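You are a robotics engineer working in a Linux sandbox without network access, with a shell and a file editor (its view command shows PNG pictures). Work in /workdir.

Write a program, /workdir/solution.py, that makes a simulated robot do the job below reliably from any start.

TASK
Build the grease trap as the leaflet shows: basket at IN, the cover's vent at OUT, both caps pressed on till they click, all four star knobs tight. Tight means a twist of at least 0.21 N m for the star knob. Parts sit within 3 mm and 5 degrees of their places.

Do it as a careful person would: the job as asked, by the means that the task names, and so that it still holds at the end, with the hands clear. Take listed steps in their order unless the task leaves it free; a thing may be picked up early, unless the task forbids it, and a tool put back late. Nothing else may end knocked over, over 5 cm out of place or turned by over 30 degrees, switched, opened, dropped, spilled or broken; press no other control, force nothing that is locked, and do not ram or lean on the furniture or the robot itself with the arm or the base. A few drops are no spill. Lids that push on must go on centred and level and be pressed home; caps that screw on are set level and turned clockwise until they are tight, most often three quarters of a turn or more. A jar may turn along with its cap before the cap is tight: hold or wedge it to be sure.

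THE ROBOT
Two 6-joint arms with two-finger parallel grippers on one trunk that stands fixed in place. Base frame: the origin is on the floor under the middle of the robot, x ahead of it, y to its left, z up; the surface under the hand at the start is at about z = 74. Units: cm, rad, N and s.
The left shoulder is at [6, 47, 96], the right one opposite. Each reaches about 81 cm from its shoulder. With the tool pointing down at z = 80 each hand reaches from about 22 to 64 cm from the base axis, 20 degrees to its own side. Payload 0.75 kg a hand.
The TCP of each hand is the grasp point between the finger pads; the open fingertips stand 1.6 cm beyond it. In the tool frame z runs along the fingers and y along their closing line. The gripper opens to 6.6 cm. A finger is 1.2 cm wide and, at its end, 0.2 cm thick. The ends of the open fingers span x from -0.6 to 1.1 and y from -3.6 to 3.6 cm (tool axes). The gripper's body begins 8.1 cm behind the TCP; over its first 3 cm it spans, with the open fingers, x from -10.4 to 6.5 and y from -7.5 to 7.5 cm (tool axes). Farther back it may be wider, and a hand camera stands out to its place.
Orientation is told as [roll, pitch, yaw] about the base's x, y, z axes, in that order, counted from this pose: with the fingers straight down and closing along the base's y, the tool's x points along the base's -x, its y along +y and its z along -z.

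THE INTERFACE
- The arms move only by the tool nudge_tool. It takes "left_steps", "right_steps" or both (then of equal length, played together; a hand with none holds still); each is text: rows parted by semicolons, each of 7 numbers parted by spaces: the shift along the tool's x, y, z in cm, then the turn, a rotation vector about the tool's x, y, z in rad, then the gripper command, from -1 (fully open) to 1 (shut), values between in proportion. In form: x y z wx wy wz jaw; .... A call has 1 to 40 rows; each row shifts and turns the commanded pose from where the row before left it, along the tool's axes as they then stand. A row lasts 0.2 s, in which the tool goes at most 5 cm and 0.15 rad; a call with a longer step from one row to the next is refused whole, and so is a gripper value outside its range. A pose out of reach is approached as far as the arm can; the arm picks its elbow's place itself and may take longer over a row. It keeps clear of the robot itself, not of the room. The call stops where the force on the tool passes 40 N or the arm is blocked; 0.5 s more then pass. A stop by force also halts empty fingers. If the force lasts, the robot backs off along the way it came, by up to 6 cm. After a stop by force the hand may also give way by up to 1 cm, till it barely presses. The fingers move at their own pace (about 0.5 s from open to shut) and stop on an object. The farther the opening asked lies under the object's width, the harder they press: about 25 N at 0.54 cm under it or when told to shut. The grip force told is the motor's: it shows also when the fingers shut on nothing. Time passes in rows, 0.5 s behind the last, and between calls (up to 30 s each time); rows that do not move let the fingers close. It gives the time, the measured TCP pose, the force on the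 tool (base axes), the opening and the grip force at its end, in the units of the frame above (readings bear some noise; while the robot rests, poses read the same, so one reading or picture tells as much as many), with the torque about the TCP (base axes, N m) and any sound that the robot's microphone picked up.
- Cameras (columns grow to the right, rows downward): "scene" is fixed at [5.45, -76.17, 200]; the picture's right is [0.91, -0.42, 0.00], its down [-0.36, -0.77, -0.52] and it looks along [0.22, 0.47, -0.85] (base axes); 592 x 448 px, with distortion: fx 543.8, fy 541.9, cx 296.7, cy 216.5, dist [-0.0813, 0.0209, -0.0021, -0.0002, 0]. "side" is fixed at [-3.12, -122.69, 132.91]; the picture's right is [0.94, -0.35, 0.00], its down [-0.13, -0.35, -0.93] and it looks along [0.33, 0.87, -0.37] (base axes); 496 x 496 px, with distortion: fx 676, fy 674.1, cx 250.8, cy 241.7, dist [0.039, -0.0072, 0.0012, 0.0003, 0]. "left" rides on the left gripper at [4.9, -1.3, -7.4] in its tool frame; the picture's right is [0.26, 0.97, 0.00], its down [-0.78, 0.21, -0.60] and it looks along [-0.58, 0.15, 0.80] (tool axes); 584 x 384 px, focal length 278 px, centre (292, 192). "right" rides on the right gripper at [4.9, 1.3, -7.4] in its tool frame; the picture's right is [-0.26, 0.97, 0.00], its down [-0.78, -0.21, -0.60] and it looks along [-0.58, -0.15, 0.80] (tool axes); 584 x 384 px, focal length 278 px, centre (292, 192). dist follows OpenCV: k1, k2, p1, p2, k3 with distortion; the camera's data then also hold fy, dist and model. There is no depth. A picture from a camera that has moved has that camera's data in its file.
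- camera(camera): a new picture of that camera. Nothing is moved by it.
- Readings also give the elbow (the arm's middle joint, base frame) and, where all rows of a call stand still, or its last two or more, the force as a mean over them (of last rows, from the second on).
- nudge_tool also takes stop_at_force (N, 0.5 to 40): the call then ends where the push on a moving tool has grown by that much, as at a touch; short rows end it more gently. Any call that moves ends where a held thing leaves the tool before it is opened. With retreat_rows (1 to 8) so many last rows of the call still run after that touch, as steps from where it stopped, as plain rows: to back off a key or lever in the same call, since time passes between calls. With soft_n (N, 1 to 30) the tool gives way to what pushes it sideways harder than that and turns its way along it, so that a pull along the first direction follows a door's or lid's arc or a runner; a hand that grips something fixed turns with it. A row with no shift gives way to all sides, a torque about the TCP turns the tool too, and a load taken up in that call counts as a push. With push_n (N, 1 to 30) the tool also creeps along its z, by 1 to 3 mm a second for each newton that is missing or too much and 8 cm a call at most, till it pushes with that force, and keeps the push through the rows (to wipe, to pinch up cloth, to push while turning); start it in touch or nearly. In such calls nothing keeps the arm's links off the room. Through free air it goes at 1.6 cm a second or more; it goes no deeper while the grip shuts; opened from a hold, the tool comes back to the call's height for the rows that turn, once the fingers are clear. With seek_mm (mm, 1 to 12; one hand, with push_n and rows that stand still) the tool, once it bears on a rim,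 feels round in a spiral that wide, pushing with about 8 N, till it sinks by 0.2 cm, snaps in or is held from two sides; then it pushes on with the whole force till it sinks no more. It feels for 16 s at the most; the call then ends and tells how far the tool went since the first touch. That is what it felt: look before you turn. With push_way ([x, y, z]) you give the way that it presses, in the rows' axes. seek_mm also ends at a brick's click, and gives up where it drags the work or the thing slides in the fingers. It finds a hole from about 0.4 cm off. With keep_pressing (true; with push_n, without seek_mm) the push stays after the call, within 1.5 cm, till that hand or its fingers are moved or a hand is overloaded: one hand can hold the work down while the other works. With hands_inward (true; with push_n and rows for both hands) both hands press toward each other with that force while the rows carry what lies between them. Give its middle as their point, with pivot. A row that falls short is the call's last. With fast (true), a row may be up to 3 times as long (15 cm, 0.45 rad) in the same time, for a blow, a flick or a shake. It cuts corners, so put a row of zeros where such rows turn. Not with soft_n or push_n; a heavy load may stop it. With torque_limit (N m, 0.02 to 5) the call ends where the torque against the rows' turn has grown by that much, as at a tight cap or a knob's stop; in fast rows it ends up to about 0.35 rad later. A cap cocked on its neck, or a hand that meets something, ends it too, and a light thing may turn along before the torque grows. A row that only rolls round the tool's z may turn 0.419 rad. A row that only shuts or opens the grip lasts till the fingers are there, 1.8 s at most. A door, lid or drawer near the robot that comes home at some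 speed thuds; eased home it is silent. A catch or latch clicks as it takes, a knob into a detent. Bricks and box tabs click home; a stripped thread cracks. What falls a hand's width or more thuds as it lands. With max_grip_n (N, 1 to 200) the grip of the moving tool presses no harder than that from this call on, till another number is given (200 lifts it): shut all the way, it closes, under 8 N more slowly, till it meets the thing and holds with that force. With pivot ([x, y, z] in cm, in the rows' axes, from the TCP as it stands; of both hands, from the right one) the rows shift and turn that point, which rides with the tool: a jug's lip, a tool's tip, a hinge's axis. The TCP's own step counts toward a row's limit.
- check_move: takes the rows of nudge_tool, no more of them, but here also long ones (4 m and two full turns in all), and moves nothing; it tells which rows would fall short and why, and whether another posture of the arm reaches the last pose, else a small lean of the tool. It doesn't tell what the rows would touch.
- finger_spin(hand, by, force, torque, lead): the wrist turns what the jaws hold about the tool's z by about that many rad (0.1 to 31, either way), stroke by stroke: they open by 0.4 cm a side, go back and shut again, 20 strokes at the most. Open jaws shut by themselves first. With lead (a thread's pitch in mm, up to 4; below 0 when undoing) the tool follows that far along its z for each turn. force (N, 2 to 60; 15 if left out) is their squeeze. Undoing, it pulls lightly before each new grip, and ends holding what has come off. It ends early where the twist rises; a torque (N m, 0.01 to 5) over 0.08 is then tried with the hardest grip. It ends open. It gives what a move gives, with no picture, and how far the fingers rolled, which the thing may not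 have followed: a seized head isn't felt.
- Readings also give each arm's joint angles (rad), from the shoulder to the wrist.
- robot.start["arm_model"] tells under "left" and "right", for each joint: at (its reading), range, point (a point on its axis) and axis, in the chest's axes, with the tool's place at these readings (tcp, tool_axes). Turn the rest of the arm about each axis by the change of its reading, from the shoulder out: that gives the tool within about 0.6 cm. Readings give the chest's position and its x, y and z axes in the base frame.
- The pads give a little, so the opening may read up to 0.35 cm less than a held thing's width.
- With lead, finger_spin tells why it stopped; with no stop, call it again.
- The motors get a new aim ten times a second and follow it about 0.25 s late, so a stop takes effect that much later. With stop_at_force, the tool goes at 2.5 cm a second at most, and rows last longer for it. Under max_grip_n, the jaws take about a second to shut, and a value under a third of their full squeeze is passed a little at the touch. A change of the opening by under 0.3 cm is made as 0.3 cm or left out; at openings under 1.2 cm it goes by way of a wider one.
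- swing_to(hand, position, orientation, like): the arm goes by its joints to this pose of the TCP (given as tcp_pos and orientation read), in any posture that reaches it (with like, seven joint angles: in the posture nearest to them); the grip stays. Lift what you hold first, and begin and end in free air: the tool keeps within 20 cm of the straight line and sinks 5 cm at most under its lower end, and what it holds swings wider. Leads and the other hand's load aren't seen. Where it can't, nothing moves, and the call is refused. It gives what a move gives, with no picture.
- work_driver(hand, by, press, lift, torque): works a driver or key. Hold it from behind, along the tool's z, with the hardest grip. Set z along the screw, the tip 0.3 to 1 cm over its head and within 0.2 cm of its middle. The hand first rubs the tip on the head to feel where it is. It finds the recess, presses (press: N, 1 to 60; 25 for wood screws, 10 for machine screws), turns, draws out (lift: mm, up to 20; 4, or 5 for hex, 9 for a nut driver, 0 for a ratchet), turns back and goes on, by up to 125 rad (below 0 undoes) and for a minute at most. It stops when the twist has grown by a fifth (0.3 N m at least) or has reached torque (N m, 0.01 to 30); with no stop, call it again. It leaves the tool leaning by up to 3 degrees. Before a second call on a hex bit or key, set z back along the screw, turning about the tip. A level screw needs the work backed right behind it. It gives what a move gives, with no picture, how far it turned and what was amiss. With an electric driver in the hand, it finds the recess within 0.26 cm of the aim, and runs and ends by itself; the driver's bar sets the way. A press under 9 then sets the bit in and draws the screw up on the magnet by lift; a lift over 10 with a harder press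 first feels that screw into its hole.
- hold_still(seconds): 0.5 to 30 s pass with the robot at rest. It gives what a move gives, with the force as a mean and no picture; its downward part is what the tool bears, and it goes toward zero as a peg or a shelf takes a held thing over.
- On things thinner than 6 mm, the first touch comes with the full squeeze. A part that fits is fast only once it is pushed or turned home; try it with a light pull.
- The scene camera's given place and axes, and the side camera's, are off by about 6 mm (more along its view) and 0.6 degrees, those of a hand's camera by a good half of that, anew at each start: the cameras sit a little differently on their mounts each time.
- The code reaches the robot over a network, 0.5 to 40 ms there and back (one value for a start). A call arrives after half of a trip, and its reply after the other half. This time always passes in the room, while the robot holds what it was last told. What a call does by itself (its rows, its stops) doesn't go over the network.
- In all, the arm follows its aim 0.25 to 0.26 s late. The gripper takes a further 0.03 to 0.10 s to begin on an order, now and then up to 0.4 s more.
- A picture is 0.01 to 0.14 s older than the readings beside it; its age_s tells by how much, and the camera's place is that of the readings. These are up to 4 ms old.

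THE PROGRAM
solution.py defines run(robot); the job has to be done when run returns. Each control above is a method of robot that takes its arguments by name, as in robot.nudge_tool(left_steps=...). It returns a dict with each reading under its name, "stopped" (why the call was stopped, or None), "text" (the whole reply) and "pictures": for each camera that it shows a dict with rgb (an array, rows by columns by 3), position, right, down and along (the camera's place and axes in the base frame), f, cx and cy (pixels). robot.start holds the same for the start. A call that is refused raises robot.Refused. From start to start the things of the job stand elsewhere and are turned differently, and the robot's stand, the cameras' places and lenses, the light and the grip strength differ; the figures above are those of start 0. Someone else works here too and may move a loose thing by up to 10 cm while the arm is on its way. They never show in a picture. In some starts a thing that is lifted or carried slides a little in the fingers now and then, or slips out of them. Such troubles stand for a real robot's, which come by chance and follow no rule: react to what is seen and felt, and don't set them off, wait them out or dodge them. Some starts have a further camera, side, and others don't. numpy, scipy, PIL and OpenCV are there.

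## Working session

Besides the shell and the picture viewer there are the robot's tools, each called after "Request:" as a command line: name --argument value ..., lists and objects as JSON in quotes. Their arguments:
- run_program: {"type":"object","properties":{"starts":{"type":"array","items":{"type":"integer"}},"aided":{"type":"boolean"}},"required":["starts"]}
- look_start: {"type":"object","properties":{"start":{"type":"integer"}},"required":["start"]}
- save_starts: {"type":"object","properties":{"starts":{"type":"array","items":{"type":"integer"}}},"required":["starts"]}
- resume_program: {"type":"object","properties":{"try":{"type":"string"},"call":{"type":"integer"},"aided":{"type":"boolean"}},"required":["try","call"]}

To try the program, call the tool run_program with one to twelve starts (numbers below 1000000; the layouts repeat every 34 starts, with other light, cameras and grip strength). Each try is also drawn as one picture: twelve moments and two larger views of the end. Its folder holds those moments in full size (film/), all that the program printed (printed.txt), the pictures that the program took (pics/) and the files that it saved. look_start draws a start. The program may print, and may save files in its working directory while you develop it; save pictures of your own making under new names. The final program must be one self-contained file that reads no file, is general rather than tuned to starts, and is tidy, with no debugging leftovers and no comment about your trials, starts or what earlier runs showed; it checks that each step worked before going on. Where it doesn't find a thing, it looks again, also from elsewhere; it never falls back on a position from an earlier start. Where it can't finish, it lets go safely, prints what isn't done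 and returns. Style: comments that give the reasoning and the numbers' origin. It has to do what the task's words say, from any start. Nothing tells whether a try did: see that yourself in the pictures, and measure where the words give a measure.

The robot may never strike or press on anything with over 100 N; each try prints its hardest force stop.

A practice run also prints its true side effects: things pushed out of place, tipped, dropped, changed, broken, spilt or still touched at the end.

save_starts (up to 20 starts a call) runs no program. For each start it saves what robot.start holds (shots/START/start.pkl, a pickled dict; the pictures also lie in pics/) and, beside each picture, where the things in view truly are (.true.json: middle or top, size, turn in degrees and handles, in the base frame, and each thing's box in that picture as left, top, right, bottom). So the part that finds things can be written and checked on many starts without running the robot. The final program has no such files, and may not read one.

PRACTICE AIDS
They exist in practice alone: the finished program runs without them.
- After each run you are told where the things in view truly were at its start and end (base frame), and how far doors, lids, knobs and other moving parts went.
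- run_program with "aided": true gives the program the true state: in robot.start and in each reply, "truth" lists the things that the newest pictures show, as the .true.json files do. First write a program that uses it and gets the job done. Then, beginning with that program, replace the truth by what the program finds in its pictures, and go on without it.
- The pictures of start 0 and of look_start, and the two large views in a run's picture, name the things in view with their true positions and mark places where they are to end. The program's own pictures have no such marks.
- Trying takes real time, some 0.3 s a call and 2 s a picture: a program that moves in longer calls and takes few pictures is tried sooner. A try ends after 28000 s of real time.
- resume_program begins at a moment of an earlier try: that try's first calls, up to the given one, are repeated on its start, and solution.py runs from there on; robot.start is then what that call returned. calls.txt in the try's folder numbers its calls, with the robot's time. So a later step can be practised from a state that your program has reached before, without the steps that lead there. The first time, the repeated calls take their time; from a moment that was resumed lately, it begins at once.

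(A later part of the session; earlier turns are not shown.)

```bash
cd /workdir && cat dev/m8_world.py
```

```text
from m7_find import *
# ======================================================================================
# The world: where everything is, how to look at it, and how to get there without touching anything.
# ======================================================================================
PARKED = np.array([-0.9, -0.35, 2.0, 0, 1.3, 0])        # beside the table, out of the other arm's way
ABOUT_FACE = turn(np.pi * Z)
OVER_ALL = TABLE + 18                                   # till all has been seen, stay well above the tank's height
FARTHEST = 80.0                                         # the leaflet and the box of cloths stand beyond this x
OWN_STAND = (19.5, 84.8)                                # its front (x) and top (z), and the robot's 1.5 cm of berth


class Thing:
    def __init__(self, name, pose):
        self.name, self.kind, self.shape, self.pose = name, copy(KINDS[name]), SHAPES[name], pose
        self.seat = None                        # its pose in the tank's frame, while it lies in or on that
        self.misses = []                        # grasps that have failed on it
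        self.built_in = self.clicked = False

    @property
    def middle(self):
        return apply(self.pose, self.shape.middle)


class World:
    def __init__(self, robot):
        self.robot = robot
        self.arms = self.left, self.right = Arm(robot, "left"), Arm(robot, "right")
        self.things, self.pieces, self.tank, self.scene = [], [], None, None
        self.table = self.stations = self.station_costs = None
        self.floor = OVER_ALL                   # the height that the arms keep above

    def other(self, arm):
        return self.right if arm is self.left else self.left

    def named(self, *names):
        return [thing for thing in self.things if thing.name in names]

    def others(self, *without):
        """Shapes and poses of the things, but for these."""
        for arm in self.arms:
            if arm.held:
                arm.held.pose = arm.tool @ arm.hold
        return [(thing.shape, thing.pose) for thing in self.things if thing not in without]

    def set_tank(self, pose):
        self.tank.pose = pose
        for thing in self.things:
            if thing.seat is not None:
                thing.pose = pose @ thing.seat

    def set_pose(self, thing, pose):
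        if thing is self.tank:                  # its ends look alike, but nobody has turned it right round
            return self.set_tank(pose if pose[:3, 0] @ thing.pose[:3, 0] > 0 else pose @ ABOUT_FACE)
        if thing.kind.turns == 12 and tilt_of(pose) > 0.1:          # a round thing: let its x lie level
            pose = pose @ turn(Z * np.arctan2(-pose[2, 0], pose[2, 1]))
        seat = inv(self.tank.pose) @ pose
        x, y, z = np.abs(apply(seat, thing.shape.middle))
        thing.pose, thing.seat = pose, seat if x < 13.8 and y < (9.9 if z > RIM else 8) else None

    def absorb(self, part):
        """A finished part counts as a piece of the tank; its bright edges help to see where that stands."""
        self.things.remove(part)
        self.pieces.append(part)
        self.join_pieces()

    def join_pieces(self):
        closed = any(piece.name == "cover" for piece in self.pieces)
        tank = self.tank = self.things[0] = Thing("closed tank" if closed else "tank", self.tank.pose)
        in_sight = [(piece.shape, piece.seat) for piece in self.pieces
                    if not closed or piece.name in (*FITTINGS, "star knob", "vent cap")]
        tank.shape = tank.kind.shape = joined([(tank.shape, np.eye(4)), *in_sight], tank.shape.pitch)
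        tank.kind.filled = True

    def cover_is_loose(self):
        """Whether the cover is on, but no knob is tight yet."""
        return [piece.name for piece in self.pieces[-1:]] == ["cover"]

    # ---- keeping clear ----

    def gaps(self, balls, things):
        """How far each ball stays from the table, the robot's stand and these things, told up to 3 cm."""
        points, radii = balls[..., :3].reshape(-1, 3), balls[..., 3].ravel()
        gaps = np.minimum(np.minimum(points[:, 2] - self.floor, (points[:, ::2] - OWN_STAND).max(1)) - radii, 3.0)
        for shape, T in things:
            local = apply(inv(T), points)
            near = np.flatnonzero((np.abs(local - shape.middle) - shape.half).max(1) - radii < gaps)
            gaps[near] = np.minimum(gaps[near], -shape.depth(local[near]) - radii[near])
        return gaps.reshape(balls.shape[:-1])

    def room(self, arm, path):
        """The least gap at each posture. The other arm is given 2 cm more than the things."""
        balls, partner = arm.balls(path), self.other(arm)
        gaps = self.gaps(balls, self.others(arm.held)).min(1)
        return np.minimum(gaps, between(balls, partner.balls([partner.q])[0]) - 2)

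    def ways(self, arm, goal):
        """Ways by the joints to this posture that rise ever higher at either end: first straight up, then a little
        to the roomiest side."""
        def rise(q, aside=np.zeros(3)):
            postures = [q]
            for height in (4, 8, 13, 19):
                T = shift(aside + height * Z) @ chain(arm.side, q)[0]
                inward = unit((arm.shoulder - T[:3, 3]) * [1, 1, 0])
                poses = np.array([shift(cm * inward) @ T for cm in range(25)])
                postures.append(arm.joints(poses[np.argmax(arm.margin(poses) > 0)]))
            return postures

        def filled(corners):
            levers = np.array([55, 55, 45, 20, 20, 8])              # cm that the hand moves per rad
            return np.vstack([corners[0], *(np.linspace(a, b, int(np.abs((b - a) * levers).max() / 1.5) + 2)[1:]
                                            for a, b in zip(corners, corners[1:]))])

        def roomiest(q):
            rises = [rise(q), *(rise(q, 2.5 * rot(k * np.pi / 4 * Z) @ X) for k in range(8))]
            return max(rises, key=lambda corners: np.log(np.clip(self.room(arm, filled(corners)), 0.01, 2.2)).mean())

        for lifted in (rise, roomiest):
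            ups, downs = lifted(arm.q), lifted(goal)
            for up, down in sorted(product(range(5), repeat=2), key=sum):
                yield filled(ups[:up + 1] + downs[down::-1])

    def route(self, arm, goal):
        """The first of these ways that is free, else the least tight one that touches nothing; or None."""
        best = (-1.0, None)
        for path in self.ways(arm, goal):
            balls = arm.balls(path)
            way = np.r_[0, np.cumsum(np.linalg.norm(np.diff(balls[..., :3], axis=0), axis=2).max(1))]
            gaps = self.room(arm, path)
            # The arm cuts corners by about 1 cm, so ask for 2.2; the ends may be tighter, and open up from there.
            needs = np.minimum(2.2, np.minimum(min(gaps[0], 0.7 * gaps[0]) + 0.08 * way,
                                               min(gaps[-1], 0.7 * gaps[-1]) + 0.08 * (way[-1] - way)))
            out = balls[..., 0].max(1)
            spare = min((gaps - needs).min(), max(FARTHEST, out[0] + 1, out[-1] + 1) - out.max())
            if spare > -0.05:
                return path[1:]
            if spare > best[0] and gaps[1:-1].min() > min(0.2, gaps[0], gaps[-1]):
                best = spare, path[1:]
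        return best[1]

    def go(self, arm, goal):
        """Take the arm to a posture or a pose of its tool."""
        goal = arm.joints(goal) if goal.ndim == 2 else goal
        path = self.route(arm, goal)
        if path is None and np.abs(self.other(arm).q - PARKED).max() > 0.2 and not self.other(arm).held:
            self.go(self.other(arm), PARKED)
            path = self.route(arm, goal)
        if path is None:
            raise Setback(f"no free way for the {arm.name} arm")
        if not arm.follow(path, pace=3.0 if arm.held else 4.0):
            raise Setback(f"the {arm.name} arm was stopped: {arm.reply['stopped']}")
        if norm((arm.tool - chain(arm.side, goal)[0])[:3, 3]) > 2.5:
            raise Setback(f"the {arm.name} arm has not got where it was sent")

    # ---- looking ----

    def picture(self, arm):
        view, partner = arm.picture(), self.other(arm)
        balls = partner.balls([partner.q])[0]
        view.blank_balls(balls[balls[:, 3] > 0] + [0, 0, 0, 0.15])
        return view

    def viewpoints(self, arm, spot, distance, cost, target, keep_off):
        """Free postures for looking at a spot: the nearest first, and of these the one with the least
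        cost(ways of looking, postures)."""
        for extra in (0, 6, 12):
            poses = arm.viewpoints(spot, distance + extra)
            eyes, postures = (poses @ arm.mount)[:, :3, 3], arm.joints(poses)
            costs = cost(unit(spot - eyes), postures) + 0.25 * (np.abs(postures - arm.q) * [1, 1, 1, 1, 1, 0.4]).max(1)
            costs += np.maximum(np.abs(postures[:, 3]) - 1.2, 0)        # a forearm that is rolled far sticks out
            for shape, T in self.others(target, self.other(arm).held):
                costs += 2 * (shape.entry(apply(inv(T), spot), apply(inv(T), eyes)) < 1)
            for posture in postures[np.argsort(costs)[:150]]:
                balls = arm.balls([posture])
                if (self.room(arm, [posture])[0] > 2.0 and balls[..., 0].max() < FARTHEST - 4
                        and (keep_off is None or between(balls, keep_off)[0] > 4.5)):
                    yield posture

    def look(self, arm, spot, distance, cost, target=None, keep_off=None):
        """Take a picture from the best viewpoint that the arm gets to."""
        arm.jaw, failed = OPEN, []
        for posture in self.viewpoints(arm, spot, distance, cost, target, keep_off):
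            if all(np.abs(posture - q).max() > 0.5 for q in failed):
                try:
                    self.go(arm, posture)
                    return self.picture(arm)
                except Setback:
                    failed.append(posture)
            if len(failed) > 2:
                break
        raise Setback(f"the {arm.name} hand has no place to look from")

    def look_down(self, arm, spot, distance, target=None, unlike=None):
        """Look from above, or from 30 degrees aside of an earlier view, which tells the distance."""
        def cost(ways, _):
            lean = np.arccos(-ways[:, 2])
            if unlike is None:
                return lean
            apart = np.arccos(np.clip(ways @ unit(spot - unlike.pose[:3, 3]), -1, 1))
            return 0.6 * lean + 2 * np.maximum(0.55 - apart, 0)

        return self.look(arm, spot, distance, cost, target)

    def sweep(self, arms, around, distance=40):
        """Pictures of the table by these arms, beginning with the parts of it that lie nearest to a point."""
        spots = [(arm, np.array([x, -arm.side * y, TABLE + 1])) for arm in arms
                 for x in (38, 60) for y in (3, 26, 50)]
        for arm, spot in sorted(spots, key=lambda entry: norm(entry[1] - around)):
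            try:
                self.make_way(arm, spot)
                yield self.look_down(arm, spot, distance)
            except Setback as setback:
                print(f"a look is left out: {setback}")

    def make_way(self, arm, spot):
        """Park the other arm if it is about this spot."""
        partner = self.other(arm)
        if not partner.held and norm((partner.tool[:3, 3] - spot)[:2]) < 42:
            self.go(partner, PARKED)

    # ---- the first look round ----

    def spot_tank(self):
        """A first, rough pose of the tank."""
        self.scene = View(self.robot.camera(camera="scene")["pictures"]["scene"])
        for view in concat([self.scene], self.sweep(self.arms, np.array([48, 0, TABLE + 7]))):
            found = find(KINDS["tank"], [view], [])
            if found and found.share > 0.4:
                return found.pose
        raise Setback("the tank is nowhere to be seen")

    def calibrate(self, rough):
        """Let both arms look at the tank out of six postures that differ as much as they can. Returns its pose,
        and whether the pictures agree on that."""
        shape, calibration, mark, votes = SHAPES["tank"], Calibration(self.arms), None, 0

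        def has_seen_enough(arm):
            # Only what both arms have seen in the same place ties them to each other.
            marks = [seen.mark for seen in calibration.sightings if seen.arm is arm]
            return len(marks) >= 6 and sum(other is mark for other in marks) >= 3

        for arm in self.arms * 2:
            used = []

            def cost(ways, postures):
                apart = [np.linalg.norm((postures - q) * [2, 2, 2, 1, 1.5, 0.7], axis=1) for q in used]
                return np.arccos(-ways[:, 2]) - (np.min(apart, 0) if used else 0) + (np.abs(postures[:, 5]) > 2.2)

            while not has_seen_enough(arm):
                if len(used) > 14:
                    raise Setback(f"the {arm.name} camera does not make out the tank")
                if not used:
                    self.go(self.other(arm), PARKED)
                if mark is None:
                    mark, votes = calibration.add_mark(shape, level(rough, STAND), spread(2.5, 0.15, 0.1, 4)), 0
                view = self.look(arm, apply(mark.pose, 7 * Z), 37, cost)
                used.append(arm.q)
                found = calibration.look_for(mark, view)
                if found and found.share > 0.33:
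                    # A fit may be a rib off. And only ribs and cradle tell IN from OUT, so all pictures vote on that.
                    same, other = (best_of(fit(shape, found.pose @ shift(k * RIBS * X) @ way, spread(0.6, 0.6, 1.5, 1),
                                               [view]) for k in (0, -1, 1)) for way in (np.eye(4), ABOUT_FACE))
                    votes += same.score - other.score
                    other.pose = other.pose @ ABOUT_FACE
                    calibration.add(mark, view, best_of([same, other]))
                elif found := find(KINDS["tank"], [view], []):      # it may have been moved
                    mark, rough = None, found.pose
            arm.calibrated = True
        return mark.pose if votes > 0 else mark.pose @ ABOUT_FACE, calibration.is_sound()

    def survey(self, arm, names, distance=40):
        """Look over this arm's side of the table till one thing has been found for each name."""
        views, names = [], list(names)
        for view in self.sweep([arm], np.array([45, -40 * arm.side, TABLE]), distance):
            views.append(view)
            if len(views) < 4:
                continue
            for name in list(names):
                pose = self.pick_out(arm, KINDS[name], views)
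                if pose is not None:
                    self.add(name, pose)
                    names.remove(name)
            if not names:
                break
        return names

    def pick_out(self, arm, kind, views):
        """The pose of a further thing of this kind on which the views agree, or None."""
        others, large = self.others(), kind.shape.radius > 15

        def agreed(pose):
            # From afar the views are a few mm at odds, which costs edges; the colour tells true from false.
            found = fit(kind.shape, pose, spread(1.3, 0.4, 1, 2) if large else spread(0.5, 0.5, 6, 5), views, others)
            if found and found.share > 0.26:
                seen, overlaps = np.array([Outlines(view, kind, others).match(found.pose) for view in views]).T
                overlap = seen @ overlaps / (seen.sum() + 0.01)
                found.backers, found.merit = (np.minimum(seen, overlaps) > 0.35).sum(), found.share * overlap ** 2
                return found if found.merit > 0.07 else None

        singles = [find(kind, [view], others) for view in views + [self.scene] * int(large)]
        candidates = filter(None, (agreed(single.pose) for single in singles if single))
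        for found in sorted(candidates, key=lambda candidate: -candidate.merit):
            if found.backers < 2:                                   # a small thing fits many a dark edge
                views.append(self.look_down(arm, apply(found.pose, kind.shape.middle), 36))
                found = agreed(found.pose)
            if found and found.backers > 1:
                return found.pose

    def look_round(self):
        """Find the whole kit. Each half comes on a board of its own; what is not there is sought on both sides
        again, from nearer and from farther."""
        self.things, self.floor = [], OVER_ALL
        for arm in self.arms:
            arm.follow(np.linspace(arm.q, PARKED, 12)[1:], pace=4.5)
        pose = self.spot_tank()
        for _ in range(3):
            pose, sound = self.calibrate(pose)
            if sound:
                break
        else:
            raise Setback("the pictures of the tank do not agree")
        self.tank = Thing("tank", pose)
        self.things = [self.tank]
        missing = self.survey(self.right, ["full rack", "basket", "outlet tee"])
        missing = self.survey(self.left, ["cover", "board", "rodding cap", "vent cap", *["star knob"] * 4, *missing])
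        for distance, arm in product((34, 46, 38), self.arms):
            missing = missing and self.survey(arm, missing, distance)
        if set(missing) - {"board"}:
            raise Setback(f"not found: {', '.join(missing)}")
        self.floor = TABLE
        self.outline_table()

    def outline_table(self):
        """The table is sure to be under all that lies on it; the boards keep 4 cm from its edge."""
        points = [apply(thing.pose, thing.shape.solids[0].corners * 1.2) for thing in self.named("rack", "board")]
        self.table = ConvexHull(np.vstack([*points, *(thing.middle for thing in self.things)])[:, :2]).equations

    def add(self, name, pose):
        if name != "full rack":
            self.things.append(Thing(name, level(pose) if name == "board" else pose))
            return
        rack = level(pose)
        new = [Thing("inlet pipe", rack @ RACK_STAND), *(Thing(n, rack @ rack_slot(k)) for k, n in enumerate(PLATES))]
        self.things += [Thing("rack", rack), *new]


def between(balls, fixed):
    """For each set of balls, its least gap to the fixed ones. The fingers' many small balls are thinned out."""
    balls, fixed = (b[..., (b.reshape(-1, *b.shape[-2:])[0, :, 3] > 1) | (np.arange(b.shape[-2]) % 5 == 0), :]
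                    for b in (balls, fixed))
    apart = np.linalg.norm(balls[..., None, :3] - fixed[:, :3], axis=-1) - balls[..., None, 3] - fixed[:, 3]
    return apart.min((-1, -2))


def level(T, z=TABLE):
    """The nearest pose that stands on the table."""
    return flat(T[0, 3], T[1, 3], z, yaw_of(T))
```

```bash
cd /workdir && cat dev/m5_arm.py && cat dev/drv.py tmp/mk.py
```

```text
from m4_vision import *
from m3_parts import *
# ======================================================================================
# The arms. Lengths and ranges are those of robot.start["arm_model"], the hand's from its pictures.
# ======================================================================================
DOWN = np.diag([-1.0, 1.0, -1.0])               # the tool's axes at orientation [0, 0, 0]
UPPER_ARM, FOREARM, HAND, KINK = 30.58, 30.0, 20.0, 0.1958
# The joints: waist, shoulder, elbow, forearm roll, wrist pitch, hand roll. The limits keep clear of the stops,
# of the stretched elbow and of the straight wrist, where small moves of the tool need large ones of the joints.
LOWEST = np.array([-2.0, -1.6, KINK + 0.40, -2.3, 0.22, -2.92])
HIGHEST = np.array([2.4, 1.14, 2.85, 2.3, 2.08, 2.92])
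# Friction holds each joint this far (rad) behind its aim, as seen in slow moves to and fro.
PLAY = np.array([5.0, 11.8, 6.8, 2.3, 2.0, 4.5]) / 1000
STIFFNESS = np.array([100, 240, 200, 30, 110, 20])      # N m per rad, as seen in pressing on a board
# The hand's weight holds each joint under its aim by this much (rad) for each cm of its lever, as seen in long moves.
SAG = np.array([0, 0.43, 0.22, 0.8, 0.5, 0]) / 1000
OPEN = 6.6


def chain(side, q):
    """The tool's pose, and a point on and the way of each joint's axis; side is 1 for right, -1 for left."""
    waist = rot(Z * side * q[0])
    shoulder = np.array([6, -47 * side, 96.0])
    elbow = shoulder + waist @ [UPPER_ARM * np.sin(q[1] + KINK), 0, UPPER_ARM * np.cos(q[1] + KINK)]
    forearm = waist @ rot(Y * (q[1] + q[2])) @ rot(Z * side * q[3])
    wrist = elbow + FOREARM * forearm[:, 2]
    hand = forearm @ rot(Y * q[4]) @ rot(Z * side * q[5])
    axes = [side * Z, waist[:, 1], waist[:, 1], side * forearm[:, 2], forearm[:, 1], side * hand[:, 2]]
    return (frame(hand, wrist + HAND * hand[:, 2]), np.array([shoulder, shoulder, elbow, wrist, wrist, wrist]),
            np.array(axes))


def sag(side, q):
    tool, points, axes = chain(side, q)
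    return SAG * np.cross(axes, apply(tool, -HAND / 2 * Z) - points)[:, 2]


def angles(side, T):
    """Joint angles, elbow up, for tool poses (..., 4, 4); beyond reach the elbow comes out straight."""
    wrist = T[..., :3, 3] - HAND * T[..., :3, 2] - [6, -47 * side, 96]
    length = np.linalg.norm(wrist, axis=-1)
    waist = np.arctan2(wrist[..., 1], wrist[..., 0])
    lean = np.arctan2(np.hypot(wrist[..., 0], wrist[..., 1]), wrist[..., 2])
    upper, fore = (np.arccos(np.clip((a * a + length ** 2 - b * b) / (2 * a * length), -1, 1))
                   for a, b in ((UPPER_ARM, FOREARM), (FOREARM, UPPER_ARM)))
    c, s = np.cos(waist)[..., None], np.sin(waist)[..., None]
    out, across, up = c * T[..., 0, :3] + s * T[..., 1, :3], c * T[..., 1, :3] - s * T[..., 0, :3], T[..., 2, :3]
    c, s = np.cos(lean + fore)[..., None], np.sin(lean + fore)[..., None]
    under, along = c * out - s * up, s * out + c * up
    return np.stack([side * waist, lean - upper - KINK, upper + fore + KINK,
                     side * np.arctan2(across[..., 2], under[..., 2]), np.arccos(np.clip(along[..., 2], -1, 1)),
                     side * np.arctan2(along[..., 1], -along[..., 0])], -1)


def finger_outline(side, opening, z, x0, x1, inner, outer):
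    return [(x, side * (opening / 2 + y), z) for x, y in ((x1, inner), (x1, outer), (x0, outer), (x0, inner))]


# Cross sections of a finger: z, x from and to, and its inner and outer face counted from the pad.
FINGER = ((1.59, -0.03, 0.98, 0, 0.11), (-3.0, -1.7, 1.85, 0.457, 2.24), (-4.3, -2.3, 2.4, 0.55, 2.95),
          (-6.6, -2.65, 2.65, 0.7, 2.95))


def finger_solids(opening):
    return [Solid(finger_outline(s, opening, *a), finger_outline(s, opening, *b), drawn=False)
            for s in BOTH for a, b in zip(FINGER, FINGER[1:])]


def finger_tips(opening):
    """The tapered ends of the fingers, by which a hand's camera finds its own place on the hand."""
    solids = finger_solids(opening)[::3]
    return Shape(solids, 0.15, [line for s in solids for line in (*zip(*s.ends), s.ends[0][[0, 3]])])


def finger_balls():
    """The shut fingers as balls (x, y, z, radius), as wide at their ends as the pads are."""
    balls, z = [], 1.5
    sections = np.array(FINGER)[::-1].T
    while z > -7.5:
        x0, x1, inner, outer = (np.interp(z, sections[0], column) for column in sections[1:])
        x0, x1, r = min(x0, -0.6), max(x1, 1.1), max(outer - inner, 0.2) / 2
        balls += [(x, s * (inner + r), z, r) for s in BOTH
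                  for x in np.linspace(x0 + r, x1 - r, int((x1 - x0) / max(2 * r, 0.45)) + 1)]
        z -= max(1.5 * r, 0.35)
    return np.array(balls)


FINGER_BALLS = finger_balls()
# Behind the fingers: their rail, the camera, the bracket opposite it, and the wrist.
BODY_BALLS = np.array([(x, y, -10.0, 2.1) for x in (-1.3, 1.3) for y in np.linspace(-5.6, 5.6, 5)]
                      + [(4.7, y, z, 2.1) for y in (-1.5, 1.5) for z in (-8.4, -11.0)]
                      + [(x, y, -11.0, 2.9) for x in (-7.7, -4.5) for y in (-2.2, 2.2)] + [(-8, 0, -14, 3.3)]
                      + [(0, 0, z, 4.0) for z in (-13.5, -17.0, -20.5)])


def hand_balls(opening):
    return np.vstack([FINGER_BALLS + np.outer(np.sign(FINGER_BALLS[:, 1]), [0, opening / 2, 0, 0]), BODY_BALLS])


def placed(balls, poses):
    """Balls at each of these poses: (..., balls, 4)."""
    points = balls[:, :3] @ np.swapaxes(poses[..., :3, :3], -1, -2) + poses[..., None, :3, 3]
    return np.concatenate([points, np.broadcast_to(balls[:, 3:], points.shape[:-1] + (1,))], -1)


# Ways of looking: straight down and from up to 60 degrees aside, each in 16 rolls.
GAZES = np.array([frame(rot(lean * DEG * rot(Z * way) @ X) @ DOWN @ rot(Z * roll))
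                  for lean, ways in ((0, 1), (15, 6), (30, 12), (45, 16), (60, 16))
                  for way in np.arange(ways) * 2 * np.pi / ways for roll in np.arange(16) * np.pi / 8])


class Arm:
    """One arm. The motors' readings are off by a few degrees, but by the same few all through a run:
    with `offsets` added they give the true joint angles `q` and the true pose `tool`."""

    def __init__(self, robot, name):
        self.robot, self.name, self.side = robot, name, 1 if name == "right" else -1
        self.shoulder = np.array([6, -47 * self.side, 96.0])
        self.offsets, self.calibrated = np.zeros(6), False
        self.lag = np.zeros(6)                  # how far each joint's aim is ahead of the joint
        self.jaw = OPEN                         # the opening asked for
        self.held = self.hold = None            # the thing in the fingers, and its pose in the tool's frame
        self.width = 0.0                        # the opening at which the fingers met it
        self.clicked = False                    # whether a catch was heard since this was last reset
        self.note(robot.start)
        self.target = self.q
        self.told_mount = inv(self.read) @ View(robot.start["pictures"][name]).pose
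        self.mount, self.cast = self.told_mount, np.zeros(3)

    def note(self, reply):
        self.reply = reply
        self.listen(reply)
        orientation = Rotation.from_euler("xyz", reply[self.name + "_orientation"]).as_matrix()
        self.read = frame(orientation @ DOWN, reply[self.name + "_tcp_pos"])
        self.opening = reply[self.name + "_opening"]
        self.force, self.torque = (np.array(reply[self.name + key]) for key in ("_ft_force", "_torque"))

    def listen(self, reply):
        heard = " ".join(line for line in reply["text"].splitlines() if line.startswith("heard"))
        for sound in re.findall("snap|click|pop", heard):           # a cap pops as it comes off again
            self.clicked = sound != "pop"

    @property
    def q(self):
        return angles(self.side, self.read) + self.offsets

    @property
    def tool(self):
        return chain(self.side, self.q)[0]

    def joints(self, T):
        return angles(self.side, T)

    def margin(self, T):
        """How far (rad) the joints are from their limits at these poses; below 0 they are out of reach."""
        q = self.joints(T) - self.offsets
        return np.minimum(q - LOWEST, HIGHEST - q).min(-1)

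    def viewpoints(self, spot, distance):
        """Tool poses in reach that show the spot between the fingertips, 11 degrees above the picture's middle."""
        poses = shift(spot) @ GAZES @ shift(-distance * Z) @ turn(-0.2 * X) @ inv(self.mount)
        return poses[self.margin(poses) > 0.1]

    def balls(self, path):
        """The arm and what it holds, as balls, at each of these postures."""
        hand = hand_balls(self.opening if self.held else max(self.opening, self.jaw))
        if self.held:
            hand = np.vstack([hand, placed(self.held.kind.balls, self.hold)])
        tools, points, _ = zip(*(chain(self.side, q) for q in path))
        shares = np.linspace(0, 1, 5, endpoint=False)[:, None]
        links = [np.vstack([a + shares * (b - a) for a, b in (p[1:3], p[2:4])])[2:] for p in points]
        return np.concatenate([placed(hand, np.array(tools)), np.pad(links, ((0, 0), (0, 0), (0, 1)),
                                                                     constant_values=4.0)], 1)

    def picture(self):
        reply = self.robot.camera(camera=self.name)
        self.listen(reply)
        view = View(reply["pictures"][self.name])
        self.read = view.pose @ inv(self.told_mount)
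        view.arm, view.read, view.opening, view.cast = self, self.read, self.opening, self.cast
        self.pose_view(view)
        return view

    def pose_view(self, view):
        """Give a picture of this arm its true camera pose, and blank out the fingers."""
        view.tool = chain(self.side, angles(self.side, view.read) + self.offsets)[0]
        view.pose = view.tool @ self.mount
        view.free[:] = True
        view.blank([apply(view.tool, solid.corners) for solid in finger_solids(view.opening)], 3)

    def send(self, rows, **options):
        """Rows of shift and turn, at most 40 to a call, till one is stopped."""
        jaw = 1 - 2 * self.jaw / OPEN
        lines = [" ".join(f"{v:.5f}" for v in (*row, jaw)) for row in rows]
        for k in range(0, len(lines), 40):
            try:
                self.note(self.robot.nudge_tool(**{self.name + "_steps": ";".join(lines[k:k + 40])}, **options))
            except self.robot.Refused as refusal:
                raise Setback(f"a move was refused: {refusal}") from None
            if self.reply["stopped"]:
                self.take_stock()
                return False
        return True

    def wind_up(self, force, torque=(0, 0, 0)):
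        """How far each joint's aim has to lead for the tool to exert this."""
        tool, points, axes = chain(self.side, self.q)
        return (np.cross(axes, tool[:3, 3] - points) @ force / 100 + axes @ torque) / STIFFNESS

    def take_stock(self):
        """Once the robot has shifted its aim by itself, only the motors' torques tell where that lies."""
        lead = self.wind_up(-self.force, -self.torque)
        self.lag = np.clip(lead, -PLAY, PLAY)
        self.target = self.q + (lead - self.lag) * [1, 1, 1, 0, 1, 0]       # the rolls' torques are mostly noise

    def follow(self, path, pace=3.0, bound=False, **options):
        """Go through joint angles at `pace` cm a row. Each joint's aim leads by the play on the side it moves
        to; so the tool arrives within about a millimetre instead of a centimetre. A hand that is `bound` by
        what it touches goes on from its last target, else its push would add up. False if it was stopped."""
        start = self.target if bound else self.q
        path = np.array([start, *path])
        lags, last = [self.lag], start
        for q in path[1:]:
            moves = np.abs(q - last) > 0.0008           # half a step of the encoders
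            lags.append(np.where(moves, np.sign(q - last) * PLAY, lags[-1]))
            last = np.where(moves, q, last)
        # Rows count from the last aim, in its axes: if its tilt were misjudged, a long way would end 2 cm low.
        aims = path - self.offsets + lags + [sag(self.side, q) for q in path]
        # Time the rows by the larger of the tool's way and turn; the last ones slow down, so nothing overshoots.
        poses = [chain(self.side, q)[0] for q in aims]
        gaps = [max(norm(b[:3, 3] - a[:3, 3]) / pace, norm(rotvec(inv(a) @ b)) / (0.045 * pace), 1e-6)
                for a, b in zip(poses, poses[1:])]
        times = np.r_[0, np.cumsum(gaps)]
        ends = [t for t in (0.45, times[-1] - 0.6, times[-1] - 0.15) if 0 < t < times[-1] > 1.2] + [times[-1]]
        if times[-1] > 1.2:
            ends = [*np.linspace(ends[0], ends[1], int(ends[1] - ends[0]) + 2), *ends[2:]]
        rows, pose = [], poses[0]
        for t in ends:
            aim = chain(self.side, [np.interp(t, times, column) for column in aims.T])[0]
            step = inv(pose) @ aim
            parts = int(max(norm(step[:3, 3]) / 4.9, norm(rotvec(step)) / 0.148)) + 1
            spin = rotvec(step) / parts
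            rows += [np.r_[rot(-k * spin) @ step[:3, 3] / parts, spin] for k in range(parts)]
            pose = aim
        done = self.send(rows + [np.zeros(6)], **options)
        # A joint that has not stirred has taken up only as much play as its aim has moved.
        stuck = (np.abs(self.q - start) < 0.002) & (np.abs(path - start).max(0) < 0.02)
        if done:
            self.lag = np.clip(lags[-1] + stuck * (path[-1] - self.q), -PLAY, PLAY)
            self.target = path[-1] + lags[-1] - self.lag
        return done

    def move(self, *poses, bound=False, **options):
        """Straight lines through these poses."""
        poses = lines_through(chain(self.side, self.target)[0] if bound else self.tool, *poses)
        if self.margin(poses[-1]) < -0.15:
            raise Setback(f"the {self.name} arm does not reach that far")
        return self.follow(self.joints(poses), bound=bound, **options)

    def move_toward(self, T, **options):
        """Go straight toward a pose, as far as the arm reaches."""
        poses = lines_through(self.tool, T, every=0.3)
        reached = poses[self.margin(poses) > -0.1]
        return not len(reached) or self.move(reached[-1], **options)

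    def settle(self, T, within=0.08, point=(0, 0, 0)):
        """Correct the pose till this point of the tool is within so many cm of its place."""
        for _ in range(4):
            if norm(apply(self.tool, point) - apply(T, point)) < within and norm(rotvec(inv(T) @ self.tool)) < 0.01:
                break
            self.follow([self.joints(T)], pace=1.0)

    def push(self, force, **options):
        """Press straight down with this force."""
        lower = chain(self.side, self.joints(shift(-0.5 * Z) @ self.tool) - self.offsets)[0]
        self.send([np.zeros(6)] * 10, push_n=force, push_way=unit((inv(self.read) @ lower)[:3, 3]).tolist(), **options)
        self.take_stock()

    def press_till_click(self):
        """Bear down ever harder, up to the 30 N that a push fit may need, and take the load off again. Each joint's
        aim leads by what its own share of the force winds it up; a straight way down would push sideways too."""
        start = self.tool
        for force in np.arange(6, 37, 5):
            if self.clicked or norm((self.tool - start)[:2, 3]) > 0.6:      # it is home, or slides off its spigot
                break
            q = self.joints(shift((self.tool - start)[2, 3] * Z) @ start)
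            self.follow([q + self.wind_up(-force * Z)], pace=1.0, bound=True)
        self.ease()

    def ease(self):
        """Aim at where the hand is, so that it no longer presses on anything."""
        self.follow([self.q], pace=1.0, bound=True)

    def still_holds(self):
        return self.opening > max(0.6 * self.width, self.width - 0.8)

    def grip(self, opening):
        self.jaw = opening
        self.send([np.zeros(6)] * 2)


def lines_through(*poses, every=1.5):
    """Poses along straight lines through these, the first left out."""
    out = []
    for A, B in zip(poses, poses[1:]):
        step = step_to(A, B)
        n = int(max(norm(step[:3]) / every, norm(step[3:]) / (0.07 * every))) + 1
        out += [moved(A, step * (k + 1) / n) for k in range(n)]
    return np.array(out)
"""Development driver: tracing and checkpoints."""
from me_main import *
import dbg
from dbg import *
cv2.setNumThreads(1)
def short(r): return ' | '.join(l for l in r['text'].split('\n') if not l.startswith(('right_','left_','chest','left joints','right joints','clock')))
def setup(overlays=True):
    B=Builder
    import m8_world,mb_handle,mc_insert,md_knob,me_main
    record([m8_world,mb_handle,mc_insert,md_knob,me_main])
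    trace(B)
    f=lambda p:None if p is None else '(%.1f,%.1f,%.0f)'%(p[0],p[1],p[2]/DEG)
    wrap_method(B,'work',before=lambda w,s:(log('=== WORK',14-len(w.todo),s.name,s.seat[:2,3]),save(w,f'step{14-len(w.todo)}')))
    S=Screwing
    wrap_method(S,'finish',before=lambda j:(log('=== SCREW',j.arm.name,'range',round((j.first-j.last)/DEG)),save(j.world,f'screw{14-len(j.world.todo)}')),after=lambda r,j:log(' screwed',fmt(j.knob.seat),tru(j.knob)))
    wrap_method(S,'wrench',before=lambda j:log('  wrench'),after=lambda r,j:log('  wrenched %.2f'%r))
    wrap_method(S,'twist',after=lambda r,j:log('   twist %.2f'%r,j.arm.opening,'q6 %.2f'%j.arm.q[5]))
    wrap_method(S,'see',after=lambda r,j:log('   knob',fmt(j.knob.seat),[(t['centre'],t['yaw']) for t in P[0].truth if t['name']=='star knob' and norm(j.knob.middle-t['centre'])<2],'tank',fmt(j.world.tank.pose)))
    wrap_method(Arm,'press_till_click',before=lambda a:log('  preclick',a.force,fmt(a.tool)),after=lambda r,a:log('  click',a.clicked,a.force,fmt(a.tool)))
    wrap_method(Arm,'ease',before=lambda a:log('  ease',a.force,fmt(a.tool)))
    wrap_method(B,'insert',before=lambda w,a,s,seat:(log(' insert',a.name,'lean',round(np.arccos(min(1,-(w.tank.pose@seat@inv(a.hold))[2,2]))/DEG)),save(w,f'insert{14-len(w.todo)}')))
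    wrap_method(B,'station_for',after=lambda r,w,t,s,_:log(' station',f(place_of(w.tank.pose)),'->',f(r)))
    wrap_method(B,'press',before=lambda w,c:log(' PRESS'))
    wrap_method(B,'set_down',before=lambda w,a,p:log(' set_down',fmt(p)))
    wrap_method(B,'recover',before=lambda w,put_back:log(' RECOVER',put_back))
    wrap_method(B,'watch',after=lambda r,w,*a:r or log(' NO WATCH'))
    J=Placing; rel=lambda j:fmt(inv(j.world.tank.pose@j.step.seat)@j.arm.tool@j.arm.hold)
    wrap_method(J,'enter',before=lambda j,wy:log('  before',rel(j)),after=lambda r,j,wy:log('  enter',r,'height %.2f'%j.height,rel(j),j.arm.force))
    wrap_method(J,'is_inside',after=lambda r,j:r or log('  NOT INSIDE'))
    wrap_method(J,'find_stud',after=lambda r,j:log('  stud',j.seat[:2,3],P[0].fit and (round(P[0].fit.share,2),P[0].fit.count)))
    wrap_method(J,'catches',after=lambda r,j,d:log('  catches',r,fmt(j.offset),j.arm.force,'drift',d))
    js=J.sight
    def sight(j):
        b=fmt(j.offset); js(j); j.world.others(); log('  sight',b,'->',fmt(j.offset),tru(j.arm.held),'| tank',fmt(j.world.tank.pose),tru(j.world.tank),j.arm.force)
    J.sight=sight
    wrap_method(B,'release',before=lambda w,a:a.held and log('  release',fmt(inv(w.tank.pose)@a.tool@a.hold),a.force,a.opening))
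    wrap_method(B,'add',after=lambda r,w,n,p:log(' found',n,fmt(p),tru(w.things[-1])))
    wrap_method(Arm,'push',before=lambda a,force,**k:log('  prepush',a.force),after=lambda r,a,force,**k:log('  push',force,k,a.clicked,short(a.reply)[:130]))
    g=B.go
    def go(w,a,goal):
        try: return g(w,a,goal)
        except Setback as e:
            log('  GOFAIL',e,a.q,a.joints(goal) if goal.ndim==2 else goal,w.other(a).q,short(a.reply)[:250]); raise
    B.go=go
    c=B.confirm
    def confirm(w,t,s,views):
        try: return c(w,t,s,views)
        finally:
            r=P[0].fit; log('  confirm',t.built_in,r and f'{r.share:.2f} n{r.count} '+fmt(inv(w.tank.pose)@r.pose),tru(t),'| tank',fmt(w.tank.pose),tru(w.tank))
    B.confirm=confirm
class Until(BaseException): pass
def main(robot,run=None,call=0,until=99,overlays=True,hook=None,post=None,skip=0,pre=None):
    robot=start(robot,call); setup(overlays); del STEPS[:skip]; pre and pre()
    wk=Builder.work
    def work(w,s):
        if 14-len(w.todo)>=until: raise Until()
        return wk(w,s)
    Builder.work=work
    try:
        if run:
            w=load(glob.glob(f'/workdir/runs/{run}*/ck_{call}.pkl')[0])
        else:
            w=Builder(robot); w.look_round(); log('offsets',w.left.offsets/DEG,w.right.offsets/DEG); w.rate_stations()
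        if hook: hook(w)
        try: w.build()
        except Until: pass
        post and post(w)
        if until>=14: w.withdraw(); log('DONE',P[0].clock)
        else: save(w,'end')
    except Exception: log(traceback.format_exc())
def knobtest(w):
    knob=w.pieces.pop(); w.things.append(knob); w.set_tank(w.tank.pose)
    w.tank.shape=w.tank.kind.shape=joined([(SHAPES['closed tank'],np.eye(4)),*((p.shape,p.seat) for p in w.pieces)],0.5)
    for dx,z in ((0,2.35),(0.38,1.95),(0.2,1.95),(0.55,1.95),(0,1.95),(0.38,2.35),(0.38,1.95)):
        j=Screwing(w,knob); arm=j.arm; G=frame(DOWN,z*Z)@shift(-dx*X)
        arm.jaw=WIDE; w.go(arm,j.tool(j.flats(),SPINNING)@shift(-3*Z)); j.see()
        T=j.tool(j.flats(),G); arm.move(T@shift(-3*Z),T,pace=1.2)
        a=j.close(G); wd=arm.opening; out=[]; y0=yaw_of(w.tank.pose)
        for k in range(9):
            arm.follow(j.arc(a-0.06*k,a-0.06*k-0.06,G),pace=1.0,bound=True); t=-np.dot(arm.reply[arm.name+'_torque'],arm.read[:3,2]); out.append('%.2f/%.2f'%(t,arm.opening))
            if arm.opening<wd-0.15 or t>0.62: break
        j.go_back(a); arm.move(arm.tool@shift(-3*Z))
        log('LAB',dx,z,wd,' '.join(out),'tank turned %.1f'%(wrap(yaw_of(w.tank.pose)-y0)/DEG))
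def by_start(**kw):
    """Arguments of main by the start's number: s16=dict(...), other=dict(...)"""
    return kw.get('s'+os.getcwd().split('start')[-1],kw.get('other',{}))
def unscrewtest(w):
    c=Placing.catches; n=Builder.nearest_seat; st={'k':0,'miss':False}
    def catches(j,d):
        r=c(j,d)
        if r and st['k']<2: st['k']+=1; st['miss']=True; raise Setback('TEST')
        return r
    def ns(w,t,s):
        seat,m=n(w,t,s)
        if st['miss']: st['miss']=False; return seat,1.0
        return seat,m
    Placing.catches=catches; Builder.nearest_seat=ns
    wrap_method(Builder,'lift',after=lambda r,w,a:log('  lifted',a.force,fmt(a.tool),w.picture(a) and [(t['name'][-5:],t['centre']) for t in P[0].truth if 'tank' in t['name'] or 'cover' in t['name']]))
    wrap_method(Builder,'turn_back',before=lambda w,a:log('  turn_back',fmt(a.tool)),after=lambda r,w,a:log('  turned',fmt(a.tool),a.force))
def entrylab(w):
    import mc_insert
    orig=Placing.slide_in
    def slide(j):
        arm,step,tool=j.arm,j.step,j.tool
        if step.name in FITTINGS:
            j.sight()
            for k,(dx,dy) in enumerate([(0,0),(0,0),(0,0.2),(0,-0.2),(0.12,0),(-0.12,0),(0,0.3),(0,-0.3),(0,0),(0,0)]):
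                sides=sorted(BOTH,key=lambda s:-arm.margin(tool(way_in(step,s)[0])))
                side=sides[k%2] if arm.margin(tool(way_in(step,sides[1])[0]))>0.1 else sides[0]
                over,*way=[shift(dx,dy,0)@o for o in way_in(step,side)]
                above=max(min(step.clear,j.height)-step.mouth-0.5,0)
                arm.move(tool(shift(above*Z)@over),tool(over),pace=1.2); j.sight(); arm.settle(tool(over),point=arm.hold[:3,3])
                h0=arm.hold; t0=j.world.tank.pose
                a=j.enter(way); b=j.is_inside()
                log('LAB',step.name,side,(dx,dy),a,b,fmt(j.offset),'swivel %.1f'%(norm(rotvec(inv(h0)@arm.hold))/DEG),'tank %.2f'%haul(place_of(t0),place_of(j.world.tank.pose)))
                arm.move_toward(shift((step.mouth+0.8-j.height)*Z)@arm.tool,pace=1.0,bound=True)
        orig(j)
    Placing.slide_in=slide
def sidetest(w):
    g=GRASPS['tank']; g.costs[g.widths<1]+=3
def covertest(w,lift=1.6):
    """Force a drag by the loose cover, with the hand rising on the way."""
    import ma_station
    st={'n':0}; sf=Builder.station_for; fo=Arm.follow
    def station_for(w,t,steps,test):
        if w.cover_is_loose() and st['n']==0:
            st['n']=1; here=place_of(w.tank.pose); d=haul(here,w.stations)
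            c=np.min([w.station_costs[s] for s in KNOBS],0)+np.abs(d-9)
            return w.stations[np.argmin(c)]
        return sf(w,t,steps,test)
    Builder.station_for=station_for
    dr=Builder.drag
    def drag(w,goal):
        dr(w,goal)
        if w.cover_is_loose() and st['n']==1:
            st['n']=2; here=place_of(w.tank.pose)
            a,g,_=w.best_pinch(np.array([here,here+[0.3,0,0],here+[0.6,0,0],here+[0.9,0,0]])); w.go(w.other(a),PARKED); w.take(a,w.tank,g); T=w.tank.pose
            end=int(os.getcwd().split('start')[-1])%3-1
            M=T@(turn(end*8*DEG*Y,about=(end*10,0,RIM)) if end else shift(2.3*Z))@inv(T)
            a.move(M@a.tool,pace=1.0); a.move(T@(turn(end*0.04*Z,about=(end*10,0,0)) if end else shift(0.7,0.4,0))@inv(T)@a.tool,pace=1.0)
            a.move(shift(-0.6*Z)@a.tool); log('  UNSEATED',end); w.release(a)
    Builder.drag=drag
def cmdlab(w=None):
    """Log the true commanded pose beside the believed one."""
    out=open('cmd.pkl','wb'); C={}
    snd=Arm.send
    def send(a,rows,**o):
        c=C.get(a.name)
        r=snd(a,rows,**o)
        if not r or 'push_n' in o: C[a.name]=None
        elif c is not None:
            for row in rows: c=c@frame(rot(np.array(row[3:])),row[:3])
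            C[a.name]=c
        return r
    Arm.send=send
    fo=Arm.follow
    def follow(a,path,pace=3.0,bound=False,**o):
        if a.name not in C: C[a.name]=a.read
        d=dict(n=P[0].n,arm=a.name,held=a.held and a.held.name,bound=bound,pace=pace,by=sys._getframe(1).f_code.co_name,q0=a.q-a.offsets,lag0=a.lag,C0=C[a.name],goal=path[-1]-a.offsets,steps=len(path))
        r=fo(a,path,pace,bound,**o)
        d.update(q1=a.q-a.offsets,lag1=a.lag,C1=C[a.name],ok=r,force=a.force,torque=a.torque); pickle.dump(d,out); out.flush()
        return r
    Arm.follow=follow
    g=Arm.grip
    def grip(a,o):
        T=a.tool; j=a.jaw; g(a,o)
        if j==0 and o>0: log('  spring',(inv(T)@a.tool)[:3,3],sys._getframe(1).f_code.co_name)
    Arm.grip=grip
import sys
# usage: mk.py "args of main"
open('/workdir/solution.py','w').write(f'''import os
os.environ['OMP_NUM_THREADS']=os.environ['OPENBLAS_NUM_THREADS']='1'
import sys; sys.path.insert(0,'/workdir/dev')
from drv import *
def run(robot):
    main(robot,{sys.argv[1] if len(sys.argv)>1 else ''})
''')
```

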